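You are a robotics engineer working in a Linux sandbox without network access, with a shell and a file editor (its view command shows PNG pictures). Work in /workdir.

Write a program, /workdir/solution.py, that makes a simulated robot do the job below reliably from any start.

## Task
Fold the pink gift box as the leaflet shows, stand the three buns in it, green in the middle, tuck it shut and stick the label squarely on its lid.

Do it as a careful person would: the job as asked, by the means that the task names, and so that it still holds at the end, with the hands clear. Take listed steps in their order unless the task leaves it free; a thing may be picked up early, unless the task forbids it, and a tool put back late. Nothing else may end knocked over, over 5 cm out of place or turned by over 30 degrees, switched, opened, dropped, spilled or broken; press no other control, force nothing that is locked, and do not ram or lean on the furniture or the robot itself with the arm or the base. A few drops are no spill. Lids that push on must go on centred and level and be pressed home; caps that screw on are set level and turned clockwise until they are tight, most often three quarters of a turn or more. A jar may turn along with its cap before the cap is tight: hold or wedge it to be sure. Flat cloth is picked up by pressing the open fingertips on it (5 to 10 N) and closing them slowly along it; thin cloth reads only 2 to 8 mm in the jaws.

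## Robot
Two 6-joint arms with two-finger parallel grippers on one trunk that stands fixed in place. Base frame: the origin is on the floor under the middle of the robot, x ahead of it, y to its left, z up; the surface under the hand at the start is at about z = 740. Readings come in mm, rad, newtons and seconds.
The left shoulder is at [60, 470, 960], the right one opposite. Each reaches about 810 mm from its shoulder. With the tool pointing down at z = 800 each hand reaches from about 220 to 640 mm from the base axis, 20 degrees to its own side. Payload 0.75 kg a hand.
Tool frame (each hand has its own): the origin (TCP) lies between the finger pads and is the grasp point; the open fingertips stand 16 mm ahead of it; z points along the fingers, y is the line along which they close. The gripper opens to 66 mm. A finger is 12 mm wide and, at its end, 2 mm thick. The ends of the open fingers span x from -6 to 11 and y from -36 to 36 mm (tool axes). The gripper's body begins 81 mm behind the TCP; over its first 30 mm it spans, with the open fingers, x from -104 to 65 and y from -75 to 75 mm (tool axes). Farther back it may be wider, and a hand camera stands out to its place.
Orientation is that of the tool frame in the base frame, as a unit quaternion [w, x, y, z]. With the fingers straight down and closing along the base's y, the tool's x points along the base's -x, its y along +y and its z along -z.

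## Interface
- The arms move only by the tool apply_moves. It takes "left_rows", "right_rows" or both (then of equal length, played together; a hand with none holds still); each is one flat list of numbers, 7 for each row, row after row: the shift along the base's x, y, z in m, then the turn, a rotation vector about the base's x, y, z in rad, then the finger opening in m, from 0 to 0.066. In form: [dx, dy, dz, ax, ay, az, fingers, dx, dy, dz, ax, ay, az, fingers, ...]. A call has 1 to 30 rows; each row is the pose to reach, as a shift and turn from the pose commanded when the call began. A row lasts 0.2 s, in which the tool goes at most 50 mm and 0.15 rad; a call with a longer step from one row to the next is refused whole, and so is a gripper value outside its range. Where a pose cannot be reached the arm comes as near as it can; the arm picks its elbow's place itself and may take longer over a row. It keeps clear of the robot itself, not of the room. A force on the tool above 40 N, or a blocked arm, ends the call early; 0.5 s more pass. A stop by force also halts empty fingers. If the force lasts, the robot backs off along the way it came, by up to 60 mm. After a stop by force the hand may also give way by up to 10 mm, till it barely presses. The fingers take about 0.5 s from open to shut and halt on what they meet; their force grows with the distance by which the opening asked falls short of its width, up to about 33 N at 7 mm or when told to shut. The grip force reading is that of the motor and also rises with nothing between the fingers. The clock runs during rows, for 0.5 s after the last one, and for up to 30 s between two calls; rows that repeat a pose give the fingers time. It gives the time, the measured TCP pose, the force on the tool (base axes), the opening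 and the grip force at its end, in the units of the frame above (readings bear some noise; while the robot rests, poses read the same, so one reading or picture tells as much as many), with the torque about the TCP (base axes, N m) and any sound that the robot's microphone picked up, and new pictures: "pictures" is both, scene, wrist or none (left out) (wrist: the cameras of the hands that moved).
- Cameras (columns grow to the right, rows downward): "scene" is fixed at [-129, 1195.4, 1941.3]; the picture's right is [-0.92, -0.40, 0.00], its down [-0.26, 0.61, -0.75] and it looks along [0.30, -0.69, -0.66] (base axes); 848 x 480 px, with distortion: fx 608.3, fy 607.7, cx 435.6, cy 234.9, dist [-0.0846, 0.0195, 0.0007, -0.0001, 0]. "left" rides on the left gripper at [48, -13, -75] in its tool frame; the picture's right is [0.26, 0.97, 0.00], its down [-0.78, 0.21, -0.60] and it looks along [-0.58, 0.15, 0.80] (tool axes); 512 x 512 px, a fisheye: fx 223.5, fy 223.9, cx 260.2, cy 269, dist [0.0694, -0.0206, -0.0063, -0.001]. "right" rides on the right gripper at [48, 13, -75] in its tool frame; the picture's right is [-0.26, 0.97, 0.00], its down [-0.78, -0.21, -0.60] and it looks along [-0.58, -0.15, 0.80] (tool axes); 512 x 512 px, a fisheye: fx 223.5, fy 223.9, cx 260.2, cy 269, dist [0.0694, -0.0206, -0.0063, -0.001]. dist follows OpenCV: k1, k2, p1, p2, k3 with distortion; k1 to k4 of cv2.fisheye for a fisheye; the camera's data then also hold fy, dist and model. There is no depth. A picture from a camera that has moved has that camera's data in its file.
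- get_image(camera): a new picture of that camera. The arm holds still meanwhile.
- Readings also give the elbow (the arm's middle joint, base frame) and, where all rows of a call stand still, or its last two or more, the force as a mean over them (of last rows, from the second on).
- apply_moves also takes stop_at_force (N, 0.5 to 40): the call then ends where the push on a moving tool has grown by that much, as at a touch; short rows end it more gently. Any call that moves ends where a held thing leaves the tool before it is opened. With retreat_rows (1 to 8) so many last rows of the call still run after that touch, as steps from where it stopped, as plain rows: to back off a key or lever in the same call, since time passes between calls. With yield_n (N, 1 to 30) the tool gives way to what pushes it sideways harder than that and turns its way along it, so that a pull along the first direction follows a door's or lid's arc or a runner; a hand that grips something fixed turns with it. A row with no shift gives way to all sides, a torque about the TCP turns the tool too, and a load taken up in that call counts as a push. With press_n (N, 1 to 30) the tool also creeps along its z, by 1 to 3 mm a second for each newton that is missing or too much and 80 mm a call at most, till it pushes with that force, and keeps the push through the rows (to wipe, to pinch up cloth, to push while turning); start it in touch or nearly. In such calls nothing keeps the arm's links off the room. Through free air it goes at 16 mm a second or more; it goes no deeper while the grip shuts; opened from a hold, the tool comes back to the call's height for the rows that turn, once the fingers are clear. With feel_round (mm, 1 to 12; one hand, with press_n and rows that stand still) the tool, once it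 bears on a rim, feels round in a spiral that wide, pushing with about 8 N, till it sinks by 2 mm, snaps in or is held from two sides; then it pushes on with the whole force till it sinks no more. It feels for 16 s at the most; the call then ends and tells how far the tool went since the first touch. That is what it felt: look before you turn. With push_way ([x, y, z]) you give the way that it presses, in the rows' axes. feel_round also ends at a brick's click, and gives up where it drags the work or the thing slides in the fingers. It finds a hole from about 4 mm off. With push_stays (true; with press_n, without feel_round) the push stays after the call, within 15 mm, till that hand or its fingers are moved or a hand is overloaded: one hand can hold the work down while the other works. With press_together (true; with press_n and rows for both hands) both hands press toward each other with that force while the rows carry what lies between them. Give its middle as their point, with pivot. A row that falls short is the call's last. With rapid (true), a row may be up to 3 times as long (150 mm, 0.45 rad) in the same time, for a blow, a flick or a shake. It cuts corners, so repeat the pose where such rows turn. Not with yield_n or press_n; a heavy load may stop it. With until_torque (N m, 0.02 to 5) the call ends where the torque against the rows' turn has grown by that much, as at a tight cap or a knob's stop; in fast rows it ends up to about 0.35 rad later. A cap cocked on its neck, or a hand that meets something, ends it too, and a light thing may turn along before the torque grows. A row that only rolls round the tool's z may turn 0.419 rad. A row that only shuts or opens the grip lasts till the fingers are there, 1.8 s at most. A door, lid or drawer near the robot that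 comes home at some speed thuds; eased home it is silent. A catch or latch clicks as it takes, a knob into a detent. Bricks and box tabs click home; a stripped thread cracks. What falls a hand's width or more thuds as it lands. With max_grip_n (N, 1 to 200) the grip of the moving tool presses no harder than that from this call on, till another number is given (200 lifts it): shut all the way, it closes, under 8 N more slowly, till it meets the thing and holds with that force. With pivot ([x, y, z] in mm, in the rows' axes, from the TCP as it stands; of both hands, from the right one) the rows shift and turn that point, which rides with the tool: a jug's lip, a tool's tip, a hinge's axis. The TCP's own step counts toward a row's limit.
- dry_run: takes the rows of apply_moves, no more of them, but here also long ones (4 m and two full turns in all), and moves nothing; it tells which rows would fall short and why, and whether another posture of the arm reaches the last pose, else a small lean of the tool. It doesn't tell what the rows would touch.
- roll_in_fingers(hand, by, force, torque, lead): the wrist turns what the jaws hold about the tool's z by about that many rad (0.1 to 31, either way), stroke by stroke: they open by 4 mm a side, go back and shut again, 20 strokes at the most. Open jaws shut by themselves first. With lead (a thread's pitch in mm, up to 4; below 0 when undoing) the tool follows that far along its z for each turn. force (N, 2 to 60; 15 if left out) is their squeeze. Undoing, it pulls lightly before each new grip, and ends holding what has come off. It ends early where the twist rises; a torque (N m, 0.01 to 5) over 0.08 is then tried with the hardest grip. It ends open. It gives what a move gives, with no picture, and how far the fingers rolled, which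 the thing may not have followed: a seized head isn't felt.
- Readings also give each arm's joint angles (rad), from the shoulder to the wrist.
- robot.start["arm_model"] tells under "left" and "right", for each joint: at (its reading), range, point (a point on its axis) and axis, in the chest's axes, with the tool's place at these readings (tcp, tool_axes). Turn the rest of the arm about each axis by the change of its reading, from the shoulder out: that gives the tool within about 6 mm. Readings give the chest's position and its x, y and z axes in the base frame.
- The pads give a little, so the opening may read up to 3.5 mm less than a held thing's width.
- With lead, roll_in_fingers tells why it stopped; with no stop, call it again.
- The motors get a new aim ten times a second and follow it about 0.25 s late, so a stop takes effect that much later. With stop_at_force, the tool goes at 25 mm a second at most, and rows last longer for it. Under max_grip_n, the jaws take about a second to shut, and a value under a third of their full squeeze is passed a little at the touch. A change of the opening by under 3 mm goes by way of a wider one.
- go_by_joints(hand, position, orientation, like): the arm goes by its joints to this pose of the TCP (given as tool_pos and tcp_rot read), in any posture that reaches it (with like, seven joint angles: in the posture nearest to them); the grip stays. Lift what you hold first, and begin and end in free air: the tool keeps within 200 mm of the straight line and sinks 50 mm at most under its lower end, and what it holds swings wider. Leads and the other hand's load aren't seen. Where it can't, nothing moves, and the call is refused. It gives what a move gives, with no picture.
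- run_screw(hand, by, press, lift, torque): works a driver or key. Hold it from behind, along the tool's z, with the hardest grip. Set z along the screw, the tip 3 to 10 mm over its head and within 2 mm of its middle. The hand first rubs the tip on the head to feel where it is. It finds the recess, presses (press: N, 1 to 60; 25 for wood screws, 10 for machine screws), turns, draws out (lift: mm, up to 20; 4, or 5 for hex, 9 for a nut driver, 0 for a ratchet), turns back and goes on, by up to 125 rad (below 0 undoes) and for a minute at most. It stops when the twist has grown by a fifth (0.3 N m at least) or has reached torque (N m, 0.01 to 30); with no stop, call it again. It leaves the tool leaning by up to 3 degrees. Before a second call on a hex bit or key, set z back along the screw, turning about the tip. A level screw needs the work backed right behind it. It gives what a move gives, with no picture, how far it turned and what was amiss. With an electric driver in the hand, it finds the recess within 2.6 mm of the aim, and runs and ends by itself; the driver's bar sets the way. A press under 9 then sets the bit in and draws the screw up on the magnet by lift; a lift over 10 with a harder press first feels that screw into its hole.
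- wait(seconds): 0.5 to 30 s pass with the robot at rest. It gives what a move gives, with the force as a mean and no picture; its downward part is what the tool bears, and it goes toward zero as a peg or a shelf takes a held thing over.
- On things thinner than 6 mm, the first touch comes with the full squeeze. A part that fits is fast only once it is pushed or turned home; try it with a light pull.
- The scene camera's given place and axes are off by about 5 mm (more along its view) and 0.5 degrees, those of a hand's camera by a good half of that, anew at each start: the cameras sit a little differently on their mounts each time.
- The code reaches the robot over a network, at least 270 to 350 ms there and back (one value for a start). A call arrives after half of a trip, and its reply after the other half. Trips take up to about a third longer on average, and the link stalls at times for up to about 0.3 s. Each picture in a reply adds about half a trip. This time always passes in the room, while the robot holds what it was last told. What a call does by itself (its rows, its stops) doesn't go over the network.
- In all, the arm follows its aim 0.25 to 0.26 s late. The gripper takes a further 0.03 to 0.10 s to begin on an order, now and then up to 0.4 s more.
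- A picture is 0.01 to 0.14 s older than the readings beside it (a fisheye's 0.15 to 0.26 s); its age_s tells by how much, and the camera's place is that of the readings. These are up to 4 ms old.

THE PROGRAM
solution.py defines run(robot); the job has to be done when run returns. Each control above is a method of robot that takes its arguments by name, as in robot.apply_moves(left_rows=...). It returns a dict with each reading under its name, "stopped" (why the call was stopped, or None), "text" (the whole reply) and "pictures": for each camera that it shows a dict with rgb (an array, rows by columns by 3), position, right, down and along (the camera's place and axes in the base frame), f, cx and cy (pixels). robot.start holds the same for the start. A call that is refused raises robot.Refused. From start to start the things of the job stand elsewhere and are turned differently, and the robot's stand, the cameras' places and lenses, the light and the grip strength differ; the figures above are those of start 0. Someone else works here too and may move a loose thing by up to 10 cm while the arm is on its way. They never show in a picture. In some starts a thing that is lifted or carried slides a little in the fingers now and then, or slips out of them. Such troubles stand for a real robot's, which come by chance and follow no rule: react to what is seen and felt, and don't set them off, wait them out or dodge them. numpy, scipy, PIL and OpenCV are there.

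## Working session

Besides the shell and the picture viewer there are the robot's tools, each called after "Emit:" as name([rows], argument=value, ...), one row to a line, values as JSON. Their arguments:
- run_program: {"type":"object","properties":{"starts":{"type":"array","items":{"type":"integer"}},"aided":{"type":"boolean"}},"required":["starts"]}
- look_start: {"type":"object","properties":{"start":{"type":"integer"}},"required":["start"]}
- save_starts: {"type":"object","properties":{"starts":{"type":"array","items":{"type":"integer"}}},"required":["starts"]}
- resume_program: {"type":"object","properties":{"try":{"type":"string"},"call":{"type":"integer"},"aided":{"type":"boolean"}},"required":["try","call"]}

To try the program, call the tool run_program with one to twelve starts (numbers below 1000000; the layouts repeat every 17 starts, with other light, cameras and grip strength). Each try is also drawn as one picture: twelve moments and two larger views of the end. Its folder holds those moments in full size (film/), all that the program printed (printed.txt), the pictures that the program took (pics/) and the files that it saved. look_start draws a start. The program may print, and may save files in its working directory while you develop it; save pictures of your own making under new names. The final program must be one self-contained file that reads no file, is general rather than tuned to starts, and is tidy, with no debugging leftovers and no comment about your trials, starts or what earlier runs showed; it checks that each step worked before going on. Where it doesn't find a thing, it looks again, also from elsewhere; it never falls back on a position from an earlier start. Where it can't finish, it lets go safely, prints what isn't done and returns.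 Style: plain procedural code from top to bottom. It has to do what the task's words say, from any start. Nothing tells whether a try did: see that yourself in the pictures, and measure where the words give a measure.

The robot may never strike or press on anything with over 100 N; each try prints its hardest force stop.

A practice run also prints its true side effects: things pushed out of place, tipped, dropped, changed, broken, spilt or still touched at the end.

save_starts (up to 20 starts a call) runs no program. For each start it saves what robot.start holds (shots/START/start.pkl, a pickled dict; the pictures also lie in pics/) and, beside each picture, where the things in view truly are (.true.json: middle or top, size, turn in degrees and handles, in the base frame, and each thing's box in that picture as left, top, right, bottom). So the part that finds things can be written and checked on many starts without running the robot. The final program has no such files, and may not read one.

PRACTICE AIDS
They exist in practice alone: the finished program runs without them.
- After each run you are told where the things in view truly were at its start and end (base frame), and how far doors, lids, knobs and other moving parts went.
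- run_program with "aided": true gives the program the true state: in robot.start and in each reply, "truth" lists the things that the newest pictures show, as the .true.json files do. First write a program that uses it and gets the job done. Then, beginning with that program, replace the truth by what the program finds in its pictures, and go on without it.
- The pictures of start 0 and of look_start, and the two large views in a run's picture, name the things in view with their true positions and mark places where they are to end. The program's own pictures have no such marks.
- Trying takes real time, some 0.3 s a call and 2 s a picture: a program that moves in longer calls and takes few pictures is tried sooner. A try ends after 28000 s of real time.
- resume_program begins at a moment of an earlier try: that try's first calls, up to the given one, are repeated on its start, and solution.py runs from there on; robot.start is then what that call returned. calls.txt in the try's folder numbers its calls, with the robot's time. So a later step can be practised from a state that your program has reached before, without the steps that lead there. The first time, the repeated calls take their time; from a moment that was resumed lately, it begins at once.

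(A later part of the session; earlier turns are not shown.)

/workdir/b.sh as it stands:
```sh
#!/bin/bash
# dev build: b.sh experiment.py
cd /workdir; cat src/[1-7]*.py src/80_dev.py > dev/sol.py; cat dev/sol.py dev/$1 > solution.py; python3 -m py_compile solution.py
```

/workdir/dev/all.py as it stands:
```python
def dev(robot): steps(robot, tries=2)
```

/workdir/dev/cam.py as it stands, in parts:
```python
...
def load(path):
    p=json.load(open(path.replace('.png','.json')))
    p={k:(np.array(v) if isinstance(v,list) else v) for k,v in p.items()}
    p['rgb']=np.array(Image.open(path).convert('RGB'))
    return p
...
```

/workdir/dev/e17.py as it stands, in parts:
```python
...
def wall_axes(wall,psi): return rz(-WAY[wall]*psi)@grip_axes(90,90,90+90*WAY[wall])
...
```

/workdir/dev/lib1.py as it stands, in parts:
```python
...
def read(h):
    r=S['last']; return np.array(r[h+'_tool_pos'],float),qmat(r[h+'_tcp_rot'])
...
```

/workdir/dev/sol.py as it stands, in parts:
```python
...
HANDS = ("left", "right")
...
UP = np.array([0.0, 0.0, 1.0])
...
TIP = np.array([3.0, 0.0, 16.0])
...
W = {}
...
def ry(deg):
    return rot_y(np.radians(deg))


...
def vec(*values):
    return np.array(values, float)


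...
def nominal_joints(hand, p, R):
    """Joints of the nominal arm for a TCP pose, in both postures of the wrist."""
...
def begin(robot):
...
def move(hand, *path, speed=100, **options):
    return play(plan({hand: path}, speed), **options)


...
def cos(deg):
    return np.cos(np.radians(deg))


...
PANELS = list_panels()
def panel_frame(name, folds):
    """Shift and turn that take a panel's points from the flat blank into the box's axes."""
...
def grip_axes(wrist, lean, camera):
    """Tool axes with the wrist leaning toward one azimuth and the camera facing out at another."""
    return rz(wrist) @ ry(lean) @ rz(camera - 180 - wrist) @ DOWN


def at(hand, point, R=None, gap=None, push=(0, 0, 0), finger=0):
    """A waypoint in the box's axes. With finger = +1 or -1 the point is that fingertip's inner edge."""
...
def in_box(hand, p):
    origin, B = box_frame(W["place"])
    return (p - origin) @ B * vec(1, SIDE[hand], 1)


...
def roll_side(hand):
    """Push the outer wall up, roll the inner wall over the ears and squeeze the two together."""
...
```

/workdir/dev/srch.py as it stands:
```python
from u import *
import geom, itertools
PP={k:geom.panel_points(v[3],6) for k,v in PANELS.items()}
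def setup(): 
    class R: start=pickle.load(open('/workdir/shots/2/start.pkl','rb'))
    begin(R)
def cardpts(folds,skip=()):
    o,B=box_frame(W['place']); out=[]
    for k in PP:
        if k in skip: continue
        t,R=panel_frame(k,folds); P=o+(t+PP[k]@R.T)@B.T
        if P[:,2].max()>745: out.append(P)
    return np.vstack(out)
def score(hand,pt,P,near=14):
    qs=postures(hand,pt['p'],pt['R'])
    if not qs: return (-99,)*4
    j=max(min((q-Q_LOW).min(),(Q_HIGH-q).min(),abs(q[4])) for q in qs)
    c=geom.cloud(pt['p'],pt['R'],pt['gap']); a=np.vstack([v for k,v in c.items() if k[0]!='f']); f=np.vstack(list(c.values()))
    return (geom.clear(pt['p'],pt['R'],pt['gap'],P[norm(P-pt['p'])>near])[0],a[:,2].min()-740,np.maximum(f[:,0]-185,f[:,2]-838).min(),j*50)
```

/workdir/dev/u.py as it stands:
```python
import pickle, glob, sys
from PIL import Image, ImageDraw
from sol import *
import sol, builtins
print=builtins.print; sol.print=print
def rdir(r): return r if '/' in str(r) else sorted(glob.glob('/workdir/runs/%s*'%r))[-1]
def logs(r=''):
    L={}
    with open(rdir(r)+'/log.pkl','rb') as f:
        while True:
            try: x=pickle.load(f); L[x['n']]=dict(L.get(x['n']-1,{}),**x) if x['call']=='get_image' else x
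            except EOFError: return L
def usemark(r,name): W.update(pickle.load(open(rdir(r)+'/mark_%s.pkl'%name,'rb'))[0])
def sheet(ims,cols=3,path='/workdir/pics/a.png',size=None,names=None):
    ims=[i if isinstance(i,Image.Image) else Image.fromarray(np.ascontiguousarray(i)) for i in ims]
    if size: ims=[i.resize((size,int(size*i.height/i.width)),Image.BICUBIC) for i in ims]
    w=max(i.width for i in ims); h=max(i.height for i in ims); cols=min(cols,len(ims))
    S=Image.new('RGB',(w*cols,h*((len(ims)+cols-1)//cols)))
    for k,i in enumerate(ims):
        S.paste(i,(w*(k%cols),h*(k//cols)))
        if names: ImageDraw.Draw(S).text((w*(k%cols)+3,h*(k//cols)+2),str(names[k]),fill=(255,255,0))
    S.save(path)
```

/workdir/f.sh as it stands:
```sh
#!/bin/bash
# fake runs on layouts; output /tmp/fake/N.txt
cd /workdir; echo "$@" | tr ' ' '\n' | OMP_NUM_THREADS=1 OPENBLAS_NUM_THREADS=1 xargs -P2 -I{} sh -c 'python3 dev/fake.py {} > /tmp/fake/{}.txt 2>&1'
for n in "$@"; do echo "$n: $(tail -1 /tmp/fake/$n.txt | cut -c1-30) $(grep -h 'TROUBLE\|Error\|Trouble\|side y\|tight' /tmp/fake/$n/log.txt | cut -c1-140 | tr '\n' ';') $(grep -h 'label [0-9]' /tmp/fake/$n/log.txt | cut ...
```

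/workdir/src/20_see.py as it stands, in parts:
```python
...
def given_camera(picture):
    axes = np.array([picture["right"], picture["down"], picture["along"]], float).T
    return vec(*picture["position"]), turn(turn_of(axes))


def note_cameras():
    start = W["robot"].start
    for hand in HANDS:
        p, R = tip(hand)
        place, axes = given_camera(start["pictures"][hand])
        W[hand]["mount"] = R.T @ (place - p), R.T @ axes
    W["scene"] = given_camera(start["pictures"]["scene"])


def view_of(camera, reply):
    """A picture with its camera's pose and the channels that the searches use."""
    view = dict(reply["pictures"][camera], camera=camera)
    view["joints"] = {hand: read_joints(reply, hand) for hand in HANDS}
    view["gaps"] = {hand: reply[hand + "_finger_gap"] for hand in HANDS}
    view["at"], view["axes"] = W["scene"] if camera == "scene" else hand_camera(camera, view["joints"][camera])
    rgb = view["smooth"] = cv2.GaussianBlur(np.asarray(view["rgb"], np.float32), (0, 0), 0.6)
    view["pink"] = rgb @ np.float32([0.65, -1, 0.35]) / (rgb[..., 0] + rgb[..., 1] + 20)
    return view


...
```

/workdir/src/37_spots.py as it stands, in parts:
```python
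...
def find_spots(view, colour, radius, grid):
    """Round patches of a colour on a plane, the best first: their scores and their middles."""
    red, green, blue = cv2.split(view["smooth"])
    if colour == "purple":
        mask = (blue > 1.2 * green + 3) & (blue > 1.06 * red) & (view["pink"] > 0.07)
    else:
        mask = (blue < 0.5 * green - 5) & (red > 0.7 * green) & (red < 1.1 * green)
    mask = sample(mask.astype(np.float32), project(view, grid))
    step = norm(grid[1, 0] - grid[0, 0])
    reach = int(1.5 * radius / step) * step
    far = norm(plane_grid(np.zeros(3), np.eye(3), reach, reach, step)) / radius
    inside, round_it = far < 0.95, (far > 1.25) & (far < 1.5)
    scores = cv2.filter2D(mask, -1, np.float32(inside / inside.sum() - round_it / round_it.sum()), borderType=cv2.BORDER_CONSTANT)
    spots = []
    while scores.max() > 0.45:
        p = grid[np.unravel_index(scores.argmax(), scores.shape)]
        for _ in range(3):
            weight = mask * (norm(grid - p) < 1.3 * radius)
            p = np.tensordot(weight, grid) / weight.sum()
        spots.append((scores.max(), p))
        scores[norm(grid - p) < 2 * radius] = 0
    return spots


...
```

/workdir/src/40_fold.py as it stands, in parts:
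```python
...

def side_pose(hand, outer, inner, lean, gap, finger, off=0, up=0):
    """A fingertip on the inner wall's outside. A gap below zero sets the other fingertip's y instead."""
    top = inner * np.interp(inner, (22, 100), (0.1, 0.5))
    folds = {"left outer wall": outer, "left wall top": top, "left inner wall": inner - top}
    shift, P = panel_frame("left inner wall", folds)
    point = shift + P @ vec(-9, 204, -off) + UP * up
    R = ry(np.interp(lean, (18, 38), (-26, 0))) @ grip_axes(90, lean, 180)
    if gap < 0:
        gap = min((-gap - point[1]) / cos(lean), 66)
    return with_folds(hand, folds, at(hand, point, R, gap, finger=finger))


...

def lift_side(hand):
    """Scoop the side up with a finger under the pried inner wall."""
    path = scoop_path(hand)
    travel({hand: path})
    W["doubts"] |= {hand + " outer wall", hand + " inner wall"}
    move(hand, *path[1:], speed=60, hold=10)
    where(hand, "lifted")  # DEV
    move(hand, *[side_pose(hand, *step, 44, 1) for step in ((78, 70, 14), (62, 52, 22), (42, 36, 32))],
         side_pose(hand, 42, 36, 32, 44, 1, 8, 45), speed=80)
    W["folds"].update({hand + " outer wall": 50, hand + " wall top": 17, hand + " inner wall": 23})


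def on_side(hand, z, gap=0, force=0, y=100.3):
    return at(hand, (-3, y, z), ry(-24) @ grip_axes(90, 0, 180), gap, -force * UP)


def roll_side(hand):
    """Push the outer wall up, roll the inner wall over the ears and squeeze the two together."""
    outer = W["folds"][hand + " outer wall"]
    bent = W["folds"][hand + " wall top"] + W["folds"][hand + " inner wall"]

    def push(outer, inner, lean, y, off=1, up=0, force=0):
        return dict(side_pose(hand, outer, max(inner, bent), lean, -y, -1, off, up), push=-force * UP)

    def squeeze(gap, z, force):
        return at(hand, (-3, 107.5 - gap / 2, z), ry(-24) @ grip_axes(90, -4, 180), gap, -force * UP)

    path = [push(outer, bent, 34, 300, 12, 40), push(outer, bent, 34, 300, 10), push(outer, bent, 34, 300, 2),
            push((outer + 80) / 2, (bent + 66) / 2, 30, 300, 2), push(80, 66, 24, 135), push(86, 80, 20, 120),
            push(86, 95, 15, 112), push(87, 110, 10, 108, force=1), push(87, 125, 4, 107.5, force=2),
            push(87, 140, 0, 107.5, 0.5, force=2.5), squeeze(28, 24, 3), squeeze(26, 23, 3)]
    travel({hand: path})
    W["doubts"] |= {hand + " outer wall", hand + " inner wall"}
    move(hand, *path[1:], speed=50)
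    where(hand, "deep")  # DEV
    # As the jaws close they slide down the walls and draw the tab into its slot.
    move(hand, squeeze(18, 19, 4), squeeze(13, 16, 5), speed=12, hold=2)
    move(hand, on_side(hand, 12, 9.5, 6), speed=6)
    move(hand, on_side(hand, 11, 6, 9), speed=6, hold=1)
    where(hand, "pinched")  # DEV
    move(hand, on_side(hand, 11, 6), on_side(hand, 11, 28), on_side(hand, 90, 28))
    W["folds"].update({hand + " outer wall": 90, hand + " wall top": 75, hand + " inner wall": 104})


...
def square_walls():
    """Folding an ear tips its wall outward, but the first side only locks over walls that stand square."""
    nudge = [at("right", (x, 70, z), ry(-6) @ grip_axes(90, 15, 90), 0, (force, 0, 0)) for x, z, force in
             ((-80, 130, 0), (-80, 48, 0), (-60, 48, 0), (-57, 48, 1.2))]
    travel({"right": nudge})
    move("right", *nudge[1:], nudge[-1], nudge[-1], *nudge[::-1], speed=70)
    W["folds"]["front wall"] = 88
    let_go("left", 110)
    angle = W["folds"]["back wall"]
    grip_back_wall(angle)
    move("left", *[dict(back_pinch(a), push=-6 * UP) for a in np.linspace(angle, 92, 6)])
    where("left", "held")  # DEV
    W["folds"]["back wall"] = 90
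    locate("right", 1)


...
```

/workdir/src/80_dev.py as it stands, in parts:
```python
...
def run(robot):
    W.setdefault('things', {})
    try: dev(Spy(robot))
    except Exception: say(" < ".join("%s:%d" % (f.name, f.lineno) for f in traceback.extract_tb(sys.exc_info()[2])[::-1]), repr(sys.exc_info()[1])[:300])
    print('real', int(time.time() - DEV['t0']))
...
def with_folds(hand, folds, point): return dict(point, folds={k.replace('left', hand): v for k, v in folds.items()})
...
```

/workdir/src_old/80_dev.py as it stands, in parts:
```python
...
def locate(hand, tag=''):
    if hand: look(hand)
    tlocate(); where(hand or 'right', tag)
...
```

```bash
cd /workdir && sed -n 85,235p src/20_see.py
```

```text
def sample(image, pixels):
    """Values of an image at a two-dimensional array of pixels; zero outside it."""
    pixels = pixels.astype(np.float32)
    return cv2.remap(image, pixels[..., 0], pixels[..., 1], cv2.INTER_LINEAR)


def level_grid(x0, x1, y0, y1, z, step):
    x, y = np.meshgrid(np.arange(x0, x1, step), np.arange(y0, y1, step), indexing="ij")
    return np.stack([x, y, np.full(x.shape, float(z))], -1)


def solve(residuals, x, scale=None, rounds=3, plain=0):
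    """Gauss-Newton steps; all but the last `plain` residuals count less beyond `scale`."""
    for _ in range(rounds):
        r = residuals(x)
        J = np.array([(residuals(x + d) - r) / 0.01 for d in np.eye(len(x)) * 0.01]).T
        weight = np.ones(len(r)) if scale is None else 1 / (1 + (r / scale) ** 2)
        weight[len(r) - plain:] = 1
        information = J.T @ (J * weight[:, None]) + np.eye(len(x)) * 1e-9
        x = x - np.linalg.solve(information, J.T @ (r * weight))
    return x, residuals(x), information


# ---------------------------------------------------------------- the flat blank as a calibration target

# Box axes: x toward the lid, y to the left, origin on the table under the middle of the floor.
CARD = 2.9
HALF_OUTLINE = np.array([
    (-110, 10.5), (-110, 101), (-108, 101), (-106, 123), (-92, 147.7), (-58.5, 147.7), (-55, 144),
    (-53.3, 147), (-53.3, 162.2), (-49, 162.2), (-49, 168.5), (-46, 224.2), (-10, 224.2), (-9, 227), (0, 227),
    (9, 227), (10, 224.2), (46, 224.2), (49, 168.5), (49, 162.2), (53.3, 162.2), (53.3, 147), (55, 144),
    (58.5, 147.7), (92, 147.7), (106, 123), (107, 111), (114, 104), (119.5, 112), (131, 125.5),
    (154.5, 141.3), (185, 141.3), (202.3, 93.2), (209, 93.2), (209, 87.8), (239, 87.8), (246, 86.5),
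    (253, 82), (258, 75), (260, 66), (260, 0)], float)


def outline_samples():
    points, normals = [], []
    for a, b in zip(HALF_OUTLINE[:-1], HALF_OUTLINE[1:]):
        length, way = norm(b - a), unit(b - a)
        for t in np.arange(3, length - 2.9, 4) if length >= 10 else ():
            for s in (1, -1):
                points.append((a[0] + way[0] * t, s * (a[1] + way[1] * t), CARD))
                normals.append((-way[1], s * way[0], 0))
    return np.array(points), np.array(normals)


def box_frame(place):
    """Origin and axes for a place (x, y, heading in degrees)."""
    return vec(place[0], place[1], TABLE), rz(place[2])


def search_blank(view):
    """The place at which the blank's shape best covers the pink in a view."""
    step = 5
    pink = sample(view["pink"], project(view, level_grid(-100, 850, -550, 550, TABLE, step)))
    evidence = ((pink > 0.05).astype(np.float32) - (pink < -0.05))
    outline = np.r_[HALF_OUTLINE, HALF_OUTLINE[::-1] * (1, -1)]
    best = (-np.inf, None)
    for heading in range(-72, 73, 3):
        shape = np.zeros((121, 121), np.float32)
        corners = (outline @ rz(heading)[:2, :2].T)[:, ::-1] / step + 60
        cv2.fillPoly(shape, [np.round(corners * 16).astype(np.int32)], 1.0, shift=4)
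        shape = 2 * shape - cv2.dilate(shape, np.ones((9, 9)))
        _, score, _, (column, row) = cv2.minMaxLoc(cv2.matchTemplate(evidence, shape, cv2.TM_CCORR))
        if score > best[0]:
            best = (score, vec(-100 + (row + 60) * step, -550 + (column + 60) * step, heading))
    return best[1]


def peak(profiles, allowed):
    """Per row: the place (in samples, refined) and the height of the highest allowed value."""
    rows = np.arange(len(profiles))
    k = np.clip((profiles * allowed).argmax(1), 1, profiles.shape[1] - 2)
    before, top, after = profiles[rows, k - 1], profiles[rows, k], profiles[rows, k + 1]
    fine = np.clip(0.5 * (before - after) / np.minimum(before - 2 * top + after, -1e-6), -1, 1)
    return k + fine, top * allowed[rows, k]


def camera_over_blank(view, place):
    """The camera's pose in the blank's axes, from the blank's outline; None if that does not fit."""
    points, normals = outline_samples()
    origin, B = box_frame(place)
    at, axes = B.T @ (view["at"] - origin), B.T @ view["axes"]
    red = view["smooth"][..., 0] - 0.5 * view["smooth"][..., 1]
    for reach in (24, 16, 10, 6, 4, 3):
        pixels = to_pixels(view, (points - at) @ axes)
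        along = to_pixels(view, (points + np.cross(normals, UP) - at) @ axes) - pixels
        across = unit(np.c_[along[:, 1], -along[:, 0]])
        across *= np.sign(((to_pixels(view, (points + normals - at) @ axes) - pixels) * across).sum(1))[:, None]
        lines = pixels[:, None] + across[:, None] * np.arange(-reach - 3, reach + 3.1, 0.5)[:, None]
        pink, level = sample(view["pink"], lines), sample(red, lines)
        k, height = peak(level[:, 4:-8] - level[:, 8:-4], (pink[:, :-12] > 0.035) & (pink[:, 12:] < -0.04))
        good = height > 8
        if good.sum() < 90:
            return None
        found = (pixels + across * (k / 2 - reach)[:, None])[good]
        x, misses, information = solve(
            lambda x: ((to_pixels(view, (points[good] - at - x[:3]) @ (turn(x[3:] / 200) @ axes)) - found)
                       * across[good]).sum(1), np.zeros(6), max(0.5, reach / 6))
        at, axes = at + x[:3], turn(x[3:] / 200) @ axes
    if np.median(np.abs(misses)) > 0.45:
        return None
    return at, axes, np.linalg.inv(information)


def fit_arms(sights, place):
    """Find both arms' errors and the blank's place from the cameras' poses over the blank."""
    spread = vec(20, 15, 15, 60, 40, 40, 5, 5, 5, 10, 10, 10, 3, 3, 3, 5, 5, 5)
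    weights = [np.linalg.inv(np.linalg.cholesky(fit[2] + np.eye(6) * 0.3 ** 2)) for _, fit in sights]

    def residuals(x):
        origin, B = box_frame(x[36:])
        out = []
        for (view, (at, axes, _)), weight in zip(sights, weights):
            hand = view["camera"]
            p, R = hand_camera(hand, view["joints"][hand], x[:18] if hand == "left" else x[18:36])
            M = B.T @ R @ axes.T
            out.append(weight @ np.r_[B.T @ (p - origin) - at, 100 * (M - M.T)[[2, 0, 1], [1, 2, 0]]])
        return np.concatenate(out + [x[:36] / np.tile(spread, 2)])

    x, misses, _ = solve(residuals, np.r_[W["left"]["cal"], W["right"]["cal"], place], rounds=2)
    x, misses, _ = solve(residuals, x, scale=3, rounds=2, plain=36)
    W["left"]["cal"], W["right"]["cal"] = x[:18], x[18:36]
    return x[36:], norm(misses[:-36].reshape(-1, 6))


def park(*hands, gap=66):
    travel({hand: [pose(vec(300, 370 * SIDE[hand], 960), DOWN, gap)] for hand in hands})


def calibrate():
    """Look at the blank from several postures; this tells the arms' errors and the blank's place."""
    place = search_blank(view_of("scene", W["robot"].start))
    postures = [((370, 170, 950), 70, 10, 0), ((430, 170, 900), 130, 30, -20), ((270, 160, 900), 20, 35, 10),
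                ((330, 130, 860), 60, 35, 80), ((420, 150, 880), 95, 25, 160), ((330, 150, 870), 60, 20, -90),
                ((400, 130, 860), 60, 0, -20)]
    sights = []
    for (x, y, z), heading, lean, roll in postures:
        reply = travel({hand: [pose(vec(x, SIDE[hand] * y, z), aim(-SIDE[hand] * heading, lean, SIDE[hand] * roll), 66)]
                        for hand in HANDS}, hold=2, pictures="wrist")
        for hand in HANDS:
            view = view_of(hand, reply)
            fit = camera_over_blank(view, place) or camera_over_blank(view, search_blank(view))
            if fit:
                sights.append((view, fit))
        place, misses = fit_arms(sights, place)
    print("calibration", len(sights), place, np.round(misses, 1), W["left"]["cal"].round(1), W["right"]["cal"].round(1))  # DEV
    W["place"] = place
```

```bash
cd /workdir/dev && cat > col.py <<'EOF'
from u import *
np.set_printoptions(precision=2)
for s in range(17):
    st=pickle.load(open('/workdir/shots/%d/start.pkl'%s,'rb')); out=[]
    for c in ('left','right'):
        rgb=cv2.GaussianBlur(np.asarray(st['pictures'][c]['rgb'],np.float32),(0,0),0.6); pk=rgb@np.float32([0.65,-1,0.35])/(rgb[...,0]+rgb[...,1]+20)
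        card=np.median(rgb[(pk>0.05)&(rgb[...,0]>130)],0); tab=np.median(rgb[(pk<-0.07)&(rgb[...,1]>90)],0)
        out.append('%3d %.2f %.2f | %3d %.2f %.2f'%(card[1],card[0]/card[1],card[2]/card[1],tab[1],tab[0]/tab[1],tab[2]/tab[1]))
    print(s,'  ||  '.join(out))
L=logs('058_start3')
for n,x in list(L.items()):
    if 'left' in x['pictures'] and n%3==0:
        rgb=cv2.GaussianBlur(np.asarray(x['pictures']['left']['rgb'],np.float32),(0,0),0.6); pk=rgb@np.float32([0.65,-1,0.35])/(rgb[...,0]+rgb[...,1]+20)
        card=np.median(rgb[(pk>0.05)&(rgb[...,0]>130)],0); tab=np.median(rgb[(pk<-0.07)&(rgb[...,1]>90)],0)
        print(n,'%3d %.2f %.2f | %3d %.2f %.2f'%(card[1],card[0]/card[1],card[2]/card[1],tab[1],tab[0]/tab[1],tab[2]/tab[1]),end=' ;; ')
EOF
python3 col.py 2>&1 | cut -c1-700
```

```text
0 148 1.37 0.99 | 143 0.79 0.77  ||  134 1.38 0.95 | 124 0.79 0.73
1 190 1.33 1.00 | 166 0.80 0.79  ||  193 1.32 0.99 | 167 0.81 0.77
2 154 1.40 0.97 | 133 0.80 0.75  ||  183 1.37 0.99 | 157 0.80 0.77
3 176 1.35 1.00 | 158 0.80 0.79  ||  177 1.33 1.01 | 154 0.78 0.79
4 133 1.37 1.04 | 122 0.79 0.81  ||  142 1.35 1.05 | 123 0.77 0.81
5 121 1.40 0.98 | 108 0.79 0.76  ||  136 1.38 1.01 | 115 0.79 0.78
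6 155 1.41 0.93 | 129 0.82 0.72  ||  123 1.42 0.94 | 105 0.81 0.72
7 146 1.38 1.01 | 147 0.80 0.78  ||  159 1.37 1.00 | 135 0.78 0.79
8 145 1.38 0.96 | 152 0.80 0.75  ||  139 1.37 0.98 | 116 0.79 0.75
9 135 1.42 0.98 | 121 0.82 0.76  ||  140 1.38 1.00 | 123 0.80 0.78
10 134 1.46 0.98 | 130 0.83 0.76  ||  141 1.33 1.03 | 112 0.76 0.79
11 133 1.41 1.00 | 124 0.81 0.79  ||  134 1.36 1.04 | 114 0.78 0.81
12 151 1.40 0.98 | 134 0.81 0.76  ||  150 1.40 0.96 | 118 0.82 0.74
13 131 1.31 1.07 | 123 0.75 0.84  ||  129 1.44 0.99 | 111 0.83 0.76
14 141 1.37 0.99 | 130 0.79 0.77  ||  155 1.37 0.99 | 132 0.79 0.77
15 139 1.39 0.99 | 115 0.80 0.76  ||  148 1.34 1.01 | 126 0.77 0.78
16 145 1.40 0.97 | 139 0.80 0.75  ||  148 1.42 0.95 | 122 0.83 0.74
3 153 1.38 1.00 | 143 0.80 0.78 ;; 6 182 1.36 1.00 | 167 0.81 0.79 ;; 12 179 1.36 1.00 | 154 0.81 0.78 ;; 15 180 1.36 1.00 | 168 0.80 0.79 ;; 30 165 1.36 1.00 | 148 0.81 0.79 ;; 36 171 1.36 1.00 | 160 0.80 0.79 ;; 66 157 1.36 1.00 | 134 0.80 0.78 ;; 72 171 1.35 1.00 | 157 0.80 0.78 ;; 78 168 1.37 1.00 | 164 0.82 0.80 ;; 108 171 1.36 1.00 | 153 0.80 0.78 ;; 114 161 1.37 1.01 | 145 0.80 0.78 ;; 132 160 1.39 1.01 | 145 0.81 0.78 ;; 171 160 1.39 1.01 | 142 0.80 0.77 ;; 210 140 1.41 1.01 | 140 0.82 0.80 ;; 222 165 1.39 1.01 | 147 0.81 0.78 ;; 
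```

```bash
cd /workdir && python3 - <<'EOF'
s=open('src/20_see.py').read()
s=s.replace('''    W["scene"] = given_camera(start["pictures"]["scene"])
''','''    W["scene"] = given_camera(start["pictures"]["scene"])
    W["balance"] = dict.fromkeys(start["pictures"], np.float32(1))
    for camera in start["pictures"]:
        view = view_of(camera, start)
        card = view["smooth"][(view["pink"] > 0.05) & (view["smooth"][..., 0] > 110)]
        if camera in HANDS and len(card) > 1500:
            tint = np.median(card, 0) / (1.38, 1, 1)
            W["balance"][camera] = np.float32(tint[1] / tint)
''')
s=s.replace('np.asarray(view["rgb"], np.float32), (0, 0), 0.6)','np.asarray(view["rgb"], np.float32), (0, 0), 0.6) * W["balance"][camera]')
s=s.replace('def note_cameras():\n','def note_cameras():\n    """Note where the cameras sit, and take their colour cast from the pink of the card."""\n')
open('src/20_see.py','w').write(s)
s=open('src/37_spots.py').read()
s=s.replace("(blue > 1.06 * red)","(blue > 0.98 * red)")
open('src/37_spots.py','w').write(s)
s=open('src/80_dev.py').read()
s=s.replace("    W.setdefault('things', {})\n","    W.setdefault('things', {}); W['balance'] = dict(left=np.float32(1), right=np.float32(1), scene=np.float32(1))\n")
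open('src/80_dev.py','w').write(s)
EOF
./b.sh all.py; cd dev; sed -i "s/^def rdir/W['balance'] = dict(left=np.float32(1), right=np.float32(1), scene=np.float32(1))\ndef rdir/" u.py; cat > t2.py <<'EOF'
from srch import *
for s in range(17):
    class R: start=pickle.load(open('/workdir/shots/%d/start.pkl'%s,'rb'))
    begin(R); note_cameras(); print(s,[np.round(W['balance'][h]*100) for h in HANDS],end=';')
print()
setup()
for hand,pl in (('right',(372,45,0)),('right',(372,80,0)),('left',(372,-45,0))):
  W['place']=vec(*pl); P=cardpts({'back wall':89,'front wall':88},skip=[k for k in PANELS if 'ear' in k])
  for c,l,x in ((180,24,-3),(180,27,3),(0,4,-8),(0,8,-5),(0,12,-3),(0,16,0)):
    print(hand,pl[1],c,l,x,[vec(*score(hand,at(hand,(x,y,z),ry(-l)@grip_axes(90,ln,c),g),P))[[0,3]] for y,z,ln,g in ((100,8,0,8),(94,23,-4,26),(92,50,10,40),(105,55,24,60),(98,62,0,0))])
EOF
python3 t2.py
```

```text
0 [array([101., 100., 101.], dtype=float32), array([100., 100., 105.], dtype=float32)];1 [array([104., 100., 100.], dtype=float32), array([105., 100., 101.], dtype=float32)];2 [array([ 99., 100., 103.], dtype=float32), array([101., 100., 101.], dtype=float32)];3 [array([102., 100., 100.], dtype=float32), array([103., 100.,  99.], dtype=float32)];4 [array([100., 100.,  96.], dtype=float32), array([103., 100.,  95.], dtype=float32)];5 [array([ 99., 100., 102.], dtype=float32), array([100., 100.,  99.], dtype=float32)];6 [array([ 98., 100., 108.], dtype=float32), array([ 97., 100., 107.], dtype=float32)];7 [array([100., 100.,  99.], dtype=float32), array([100., 100., 100.], dtype=float32)];8 [array([100., 100., 104.], dtype=float32), array([101., 100., 103.], dtype=float32)];9 [array([ 97., 100., 102.], dtype=float32), array([100., 100., 100.], dtype=float32)];10 [array([ 95., 100.,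 102.], dtype=float32), array([103., 100.,  98.], dtype=float32)];11 [array([ 98., 100., 100.], dtype=float32), array([101., 100.,  96.], dtype=float32)];12 [array([ 99., 100., 102.], dtype=float32), array([ 98., 100., 104.], dtype=float32)];13 [array([105., 100.,  93.], dtype=float32), array([ 96., 100., 101.], dtype=float32)];14 [array([101., 100., 101.], dtype=float32), array([101., 100., 101.], dtype=float32)];15 [array([ 99., 100., 101.], dtype=float32), array([103., 100.,  99.], dtype=float32)];16 [array([ 99., 100., 103.], dtype=float32), array([ 97., 100., 105.], dtype=float32)];
right 45 180 24 -3 [array([-0.6, 23.3]), array([-0.8, 22.4]), array([ 0.7, 28.2]), array([26.7,  8.8]), array([-0.2, 28.6])]
right 45 180 27 3 [array([ 0.9, 23.1]), array([-0.2, 22.2]), array([ 2.1, 27.3]), array([26.9,  7.8]), array([ 2. , 28.4])]
right 45 0 4 -8 [array([ 6.1, 20.6]), array([ 6.1, 19.3]), array([ 6.5, 27.8]), array([ 6.1, 16.8]), array([ 6.9, 25.2])]
right 45 0 8 -5 [array([ 8.9, 21.4]), array([ 9.1, 20.2]), array([ 8.5, 28.6]), array([ 8.4, 18.7]), array([ 9.7, 26.1])]
right 45 0 12 -3 [array([ 9.4, 22.1]), array([12.9, 20.9]), array([11.8, 29.3]), array([12.6, 19. ]), array([13.3, 27. ])]
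right 45 0 16 0 [array([ 7.2, 22.6]), array([14.3, 21.5]), array([14.2, 29.8]), array([16.6, 15.1]), array([16. , 27.5])]
right 80 180 24 -3 [array([-0.6, 19.2]), array([-0.8, 17.7]), array([ 0.7, 26.6]), array([26.7, 12.4]), array([-0.2, 24. ])]
right 80 180 27 3 [array([ 0.9, 18.9]), array([-0.2, 17.6]), array([ 2.1, 26.4]), array([26.9, 11.4]), array([ 2. , 23.9])]
right 80 0 4 -8 [array([ 6.1, 16. ]), array([ 6.1, 14. ]), array([ 6.5, 23.5]), array([ 6.1, 22.6]), array([ 6.9, 20.2])]
right 80 0 8 -5 [array([ 8.9, 16.9]), array([ 9.1, 15. ]), array([ 8.5, 24.4]), array([ 8.4, 24.9]), array([ 9.7, 21.2])]
right 80 0 12 -3 [array([ 9.4, 17.7]), array([12.9, 15.9]), array([11.8, 25.1]), array([12.6, 21.5]), array([13.3, 22.2])]
right 80 0 16 0 [array([ 7.2, 18.2]), array([14.3, 16.6]), array([14.2, 25.7]), array([16.6, 18. ]), array([16. , 22.8])]
left -45 180 24 -3 [array([-0.6, 23.3]), array([-0.8, 22.4]), array([ 0.7, 28.2]), array([26.7,  8.8]), array([-0.2, 28.6])]
left -45 180 27 3 [array([ 0.9, 23.1]), array([ 0. , 22.2]), array([ 2.1, 27.3]), array([26.9,  7.8]), array([ 2. , 28.4])]
left -45 0 4 -8 [array([ 6.1, 20.6]), array([ 6.1, 19.3]), array([ 6.5, 27.8]), array([ 6.1, 16.8]), array([ 6.9, 25.2])]
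left -45 0 8 -5 [array([ 8.9, 21.4]), array([ 9.1, 20.2]), array([ 8.5, 28.6]), array([ 8.4, 18.7]), array([ 9.7, 26.1])]
left -45 0 12 -3 [array([ 9.4, 22.1]), array([12.9, 20.9]), array([11.8, 29.3]), array([12.6, 19. ]), array([13.3, 27. ])]
left -45 0 16 0 [array([ 7.2, 22.6]), array([14.3, 21.5]), array([14.2, 29.8]), array([16.6, 15.1]), array([16. , 27.5])]
```

```bash
cd /workdir && python3 - <<'EOF'
s=open('src/40_fold.py').read()
s=s.replace('''    R = ry(np.interp(lean, (18, 38), (-26, 0))) @ grip_axes(90, lean, 180)
''','''    R = wall_axes(lean) if finger * gap > 0 > gap else ry(np.interp(lean, (18, 38), (-26, 0))) @ grip_axes(90, lean, 180)
''')
a=s.index('def side_pose'); b=s.index('def lift_side')
s=s[:a]+'''def on_inner_wall(outer, inner, off=0):
    """A point on the inner wall's outside, with the outer wall and the double crease above it at these angles."""
    top = inner * np.interp(inner, (22, 100), (0.1, 0.5))
    shift, P = panel_frame("left inner wall", {"left outer wall": outer, "left wall top": top, "left inner wall": inner - top})
    return shift + P @ vec(-9, 204, -off)


def under_side(hand, outer, inner, lean, gap, off=0, up=0):
    R = ry(np.interp(lean, (18, 38), (-26, 0))) @ grip_axes(90, lean, 180)
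    return with_folds(hand, side_folds(outer, inner), at(hand, on_inner_wall(outer, inner, off) + UP * up, R, gap, finger=1))


def scoop_path(hand):
    under = [at(hand, (-9, y, z), grip_axes(90, 38, 180), 44, finger=1)
             for y, z in ((240, 50), (238, 10), (234, 4.5), (210, 4.5))]
    return under + [under_side(hand, *step) for step in (
        (10, 22, 42, 44), (25, 28, 46, 44), (45, 36, 40, 44), (62, 45, 30, 44), (76, 56, 20, 40), (84, 70, 12, 34),
        (85, 90, 10, 30))]


'''+s[b:]
s=s.replace('''    move(hand, *[side_pose(hand, *step, 44, 1) for step in ((78, 70, 14), (62, 52, 22), (42, 36, 32))],
         side_pose(hand, 42, 36, 32, 44, 1, 8, 45), speed=80)''','''    move(hand, *[under_side(hand, *step, 44) for step in ((78, 70, 14), (62, 52, 22), (42, 36, 32))],
         under_side(hand, 42, 36, 32, 44, 8, 45), speed=80)''')
s=s.replace('''def on_side(hand, z, gap=0, force=0, y=100.3):
    return at(hand, (-3, y, z), ry(-24) @ grip_axes(90, 0, 180), gap, -force * UP)
''','''def side_axes(lean):
    return ry(-11) @ grip_axes(90, lean, 0)


def on_side(hand, z, gap=0, force=0, y=100.3):
    return at(hand, (-3, y, z), side_axes(0), gap, -force * UP)
''')
s=s.replace('''        return dict(side_pose(hand, outer, max(inner, bent), lean, -y, -1, off, up), push=-force * UP)
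''','''        """One fingertip on the inner wall, the other as far out as y."""
        point = on_inner_wall(outer, max(inner, bent), off) + vec(5, 0, up)
        return with_folds(hand, side_folds(outer, max(inner, bent)), at(hand, point, side_axes(lean), min((y - point[1]) / cos(lean), 66), -force * UP, 1))
''')
s=s.replace('ry(-24) @ grip_axes(90, -4, 180), gap, -force * UP)','side_axes(-4), gap, -force * UP)')
s=s.replace('np.linspace(angle, 92, 6)])','np.linspace(angle, 89, 6)])').replace('W["folds"]["back wall"] = 90\n    locate("right", 1)','W["folds"]["back wall"] = 89\n    locate("right", 1)')
open('src/40_fold.py','w').write(s)
open('src/80_dev.py','a').write('''def side_folds(outer, inner):
    top = inner * np.interp(inner, (22, 100), (0.1, 0.5))
    return {"left outer wall": outer, "left wall top": top, "left inner wall": inner - top}
''')
EOF
./b.sh all.py; ./f.sh 2 16; grep -n 'roll_side\|press_tab\|carry_box\|square' /tmp/fake/2.txt | cut -c1-170 | head -40
```

```text
2: fake ok 133 calls 427 s [372.  [9] side y 45;[95] tight travel right (np.float64(-3.2293034178011837), (-40, 0, 30)) -1.8013175873669667 44.24604801674124;[115] TROUBLE right the right hand cannot work at [ 372. -140.  849.];[133] posture_for:313 < travel:348 < roll_side:1404 < lock_side:1497 < fold_side:1468 < <lambda>:1984 < steps:2095 < dev:2119 < run:2025 Tro; 
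16: fake ok 140 calls 445 s [372.  [9] side y 80;[103] tight travel right (np.float64(-3.6584800067810974), (-40, 0, 30)) -1.8013175873669987 44.24604801674128;[122] TROUBLE right the right hand cannot work at [ 372. -105.  849.];[140] posture_for:313 < travel:348 < roll_side:1404 < lock_side:1497 < fold_side:1468 < <lambda>:1984 < steps:2095 < dev:2119 < run:2025 Tro; 
16:  109 square_walls:5<fold_side:23 21 rows: r FW -5 (8 f+)
19:  128 square_walls:5<fold_side:23 21 rows: r FW -4 (8 f-)
21:posture_for:313 < travel:348 < roll_side:1404 < lock_side:1497 < fold_side:1468 < <lambda>:1984 < steps:2095 < dev:2119 < run:2025 Trouble('the right hand cannot work 
```

```bash
cd /workdir/dev && cat > t2.py <<'EOF'
from srch import *
setup(); np.set_printoptions(precision=2)
def tr(paths):
    for h,path in paths.items():
        for pt in path[:7]: print(in_box(h,pt['p']).round(), [q[3:] for q in nominal_joints(h,pt['p']-pt['R']@TIP,pt['R'])])
    raise Trouble
sol.travel=tr
W['folds'].update({'right outer wall':50,'right wall top':17,'right inner wall':23})
W['place']=vec(372,45,0)
try: roll_side('right')
except Trouble: pass
EOF
python3 t2.py
```

```text
[ -0. 185. 109.] [array([0.95, 0.44, 2.93]), array([-2.19, -0.44, -0.21])]
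[ -0. 183.  69.] [array([1.2 , 0.38, 2.66]), array([-1.95, -0.38, -0.48])]
[ -0. 175.  69.] [array([1.18, 0.37, 2.7 ]), array([-1.96, -0.37, -0.44])]
[ -1. 144.  78.] [array([ 0.75,  0.37, -3.08]), array([-2.39, -0.37,  0.06])]
[ -2. 109.  76.] [array([ 0.3 ,  0.45, -2.56]), array([-2.84, -0.45,  0.58])]
[-2. 95. 67.] [array([ 0.14,  0.52, -2.37]), array([-3.01, -0.52,  0.77])]
[-3. 90. 60.] [array([ 0.  ,  0.62, -2.22]), array([-3.14, -0.62,  0.92])]
```

```bash
cd /workdir && python3 - <<'EOF'
s=open('src/40_fold.py').read()
s=s.replace('''    path = [push(outer, bent, 34, 300, 12, 40), push(outer, bent, 34, 300, 10), push(outer, bent, 34, 300, 2),
            push((outer + 80) / 2, (bent + 66) / 2, 30, 300, 2), push(80, 66, 24, 135)''','''    path = [push(outer, bent, 25, 300, 12, 40), push(outer, bent, 25, 300, 10), push(outer, bent, 25, 300, 2),
            push((outer + 80) / 2, (bent + 66) / 2, 25, 300, 2), push(80, 66, 24, 135)''')
s=s.replace("return ry(-11) @ grip_axes(90, lean, 0)","return ry(-np.interp(lean, (15, 25), (11, 20))) @ grip_axes(90, lean, 0)")
open('src/40_fold.py','w').write(s)
EOF
./b.sh all.py; (cd dev; python3 t2.py | cut -c1-50); ./f.sh 2 16 | cut -c1-300; grep -n 'roll_side\|press_tab\|carry_box\|square' /tmp/fake/2.txt | cut -c1-170 | head -40
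```

```text
[  1. 188. 114.] [array([ 0.31,  0.29, -2.72]), ar
[  1. 186.  74.] [array([ 0.52,  0.17, -2.94]), ar
[  1. 178.  74.] [array([ 0.45,  0.17, -2.85]), ar
[  1. 145.  81.] [array([ 0.2 ,  0.22, -2.55]), ar
[ -0. 109.  76.] [array([ 0.04,  0.29, -2.33]), ar
[-2. 95. 67.] [array([-0.  ,  0.44, -2.25]), array
[-3. 90. 60.] [array([ 0.  ,  0.62, -2.22]), array
2: fake ok 265 calls 841 s [326.  [9] side y 45;[95] tight travel right (np.float64(-3.2293034178011837), (-40, 0, 30)) -1.8013175873669667 44.24604801674124;[140] tight travel left (np.float64(-0.42803350126172646), (0, 50, 30)) 0.5293997987425065 41.211498225956426; [246] label 52 
16: fake ok 274 calls 868 s [326.  [9] side y 80;[103] tight travel right (np.float64(-3.6584800067810974), (-40, 0, 30)) -1.8013175873669987 44.24604801674128;[147] tight travel left (np.float64(-0.42803350126172646), (0, 50, 30)) 0.5293997987425065 41.211498225956426; [255] label 46 
16:  109 square_walls:5<fold_side:23 21 rows: r FW -5 (8 f+)
18:  118 roll_side:19<lock_side:5 25 rows: r q4 17 (4); r lim 6 (4); r RIW -1 (12 f-); r ROW -0 (21 f+); r RFE -2 (24 f+); r RWT -0 (21 f+); r RBE 0 (24 f+)
19:  119 roll_side:22<lock_side:5 5 rows: r RFE -2 (4 f+); r RBE -1 (4 f+); r RIW -2 (4 rail); r ROW 2 (4 f+)
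20:  120 roll_side:23<lock_side:5 4 rows: r RFE -3 (3 f+); r RBE -1 (3 f+); r ROW 2 (3 f+); r RIW -9 (3 rail)
21:  121 roll_side:24<lock_side:5 2 rows: r RFE -5 (1 f+); r RBE -1 (1 f+); r ROW 2 (1 f+); r RIW -10 (1 rail)
22:  122 roll_side:26<lock_side:5 8 rows: r RFE -5 (1 f+); r RBE -1 (1 f+); r ROW -3 (3 f+); r RIW -10 (0 rail)
23:  124 press_tab:3<press_tab:0 7 rows: r ROW 2 (6 f+); r RWT -1 (6 f-); r RIW -1 (6 f-)
24:  125 press_tab:5<press_tab:0 5 rows: r ROW 2 (0 f+); r RWT -1 (0 f-); r RIW -1 (0 f-)
25:  129 carry_box:3<place_tray:4 4 rows: r RFE -2 (3 f-); r RBE 0 (3 f+); r ROW -5 (3 f+); r RWT -5 (3 f+); r RIW -5 (3 f-)
26:  130 carry_box:5<place_tray:4 9 rows: r RFE -2 (8 f-); r ROW -5 (8 f+); r RWT -6 (7 f+); r RIW -6 (7 f+); r RBE 0 (8 f+)
33:  155 roll_side:19<lock_side:5 25 rows: l q4 17 (4); l LIW -1 (12 f+); l lim 6 (4); l LOW -0 (21 f-); l LFE -2 (24 f-); l LWT -0 (21 f-); l LBE 0 (24 f-); hands 14 (23
34:  156 roll_side:22<lock_side:5 5 rows: hands 16 (0 rail/eye); l LFE -2 (4 f-); l LBE -1 (4 f-); l LIW -2 (4 rail)
35:  157 roll_side:23<lock_side:5 4 rows: l LFE -3 (3 f-); l LBE -1 (3 f-); l LOW 2 (3 f-); l LIW -9 (3 rail)
36:  158 roll_side:24<lock_side:5 2 rows: l LFE -5 (1 f-); l LBE -1 (1 f-); l LOW 2 (0 f-); l LIW -10 (1 rail)
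37:  159 roll_side:26<lock_side:5 8 rows: l LFE -5 (1 f-); l LBE -1 (1 f-); l LOW -4 (3 f-); l LIW -10 (0 rail)
38:  161 press_tab:3<press_tab:0 7 rows: l LOW 2 (6 f-); l LWT -1 (6 f+); l LIW -1 (6 f+)
39:  162 press_tab:5<press_tab:0 5 rows: l LOW 2 (0 f-); l LWT -1 (0 f+); l LIW -1 (0 f+)
40:  167 carry_box:3<place_tray:4 4 rows: l LFE -2 (3 f+); l LBE 0 (3 f+); l LOW -5 (3 f-); l LWT -5 (3 f-); l LIW -5 (3 f+)
41:  168 carry_box:5<place_tray:4 9 rows: l BW -8 (0 f-); l L -14 (0 f-); l TF -15 (0 body); l LLW -11 (1 rail); l LWT -8 (7 f-); l LIW -5 (7 f-); l LOW -5 (8 f-); l LFE 
```

```bash
cd /workdir && python3 - <<'EOF'
s=open('src/40_fold.py').read()
s=s.replace('''    path = [push(outer, bent, 25, 300, 12, 40), push(outer, bent, 25, 300, 10), push(outer, bent, 25, 300, 2),
            push((outer + 80) / 2, (bent + 66) / 2, 25, 300, 2), push(80, 66, 24, 135)''','''    path = [push(outer, bent, 17, 300, 14, 40), push(outer, bent, 17, 300, 12), push(outer, bent, 18, 300, 3),
            push((outer + 80) / 2, (bent + 66) / 2, 22, 300, 2), push(80, 66, 24, 135)''')
s=s.replace("return ry(-np.interp(lean, (15, 25), (11, 20))) @ grip_axes(90, lean, 0)","return ry(-12) @ grip_axes(90, lean, 0)")
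open('src/40_fold.py','w').write(s)
EOF
./b.sh all.py; (cd dev; python3 t2.py | cut -c1-50)
```

```text
[ -2. 191. 118.] [array([ 0.12,  0.58, -2.49]), ar
[ -2. 189.  78.] [array([ 0.15,  0.47, -2.51]), ar
[ -2. 180.  77.] [array([ 0.17,  0.46, -2.52]), ar
[ -1. 146.  82.] [array([ 0.27,  0.44, -2.58]), ar
[ -2. 109.  76.] [array([ 0.28,  0.43, -2.54]), ar
[-2. 95. 67.] [array([ 0.11,  0.5 , -2.35]), array
[-3. 90. 60.] [array([-0.02,  0.6 , -2.2 ]), array
```

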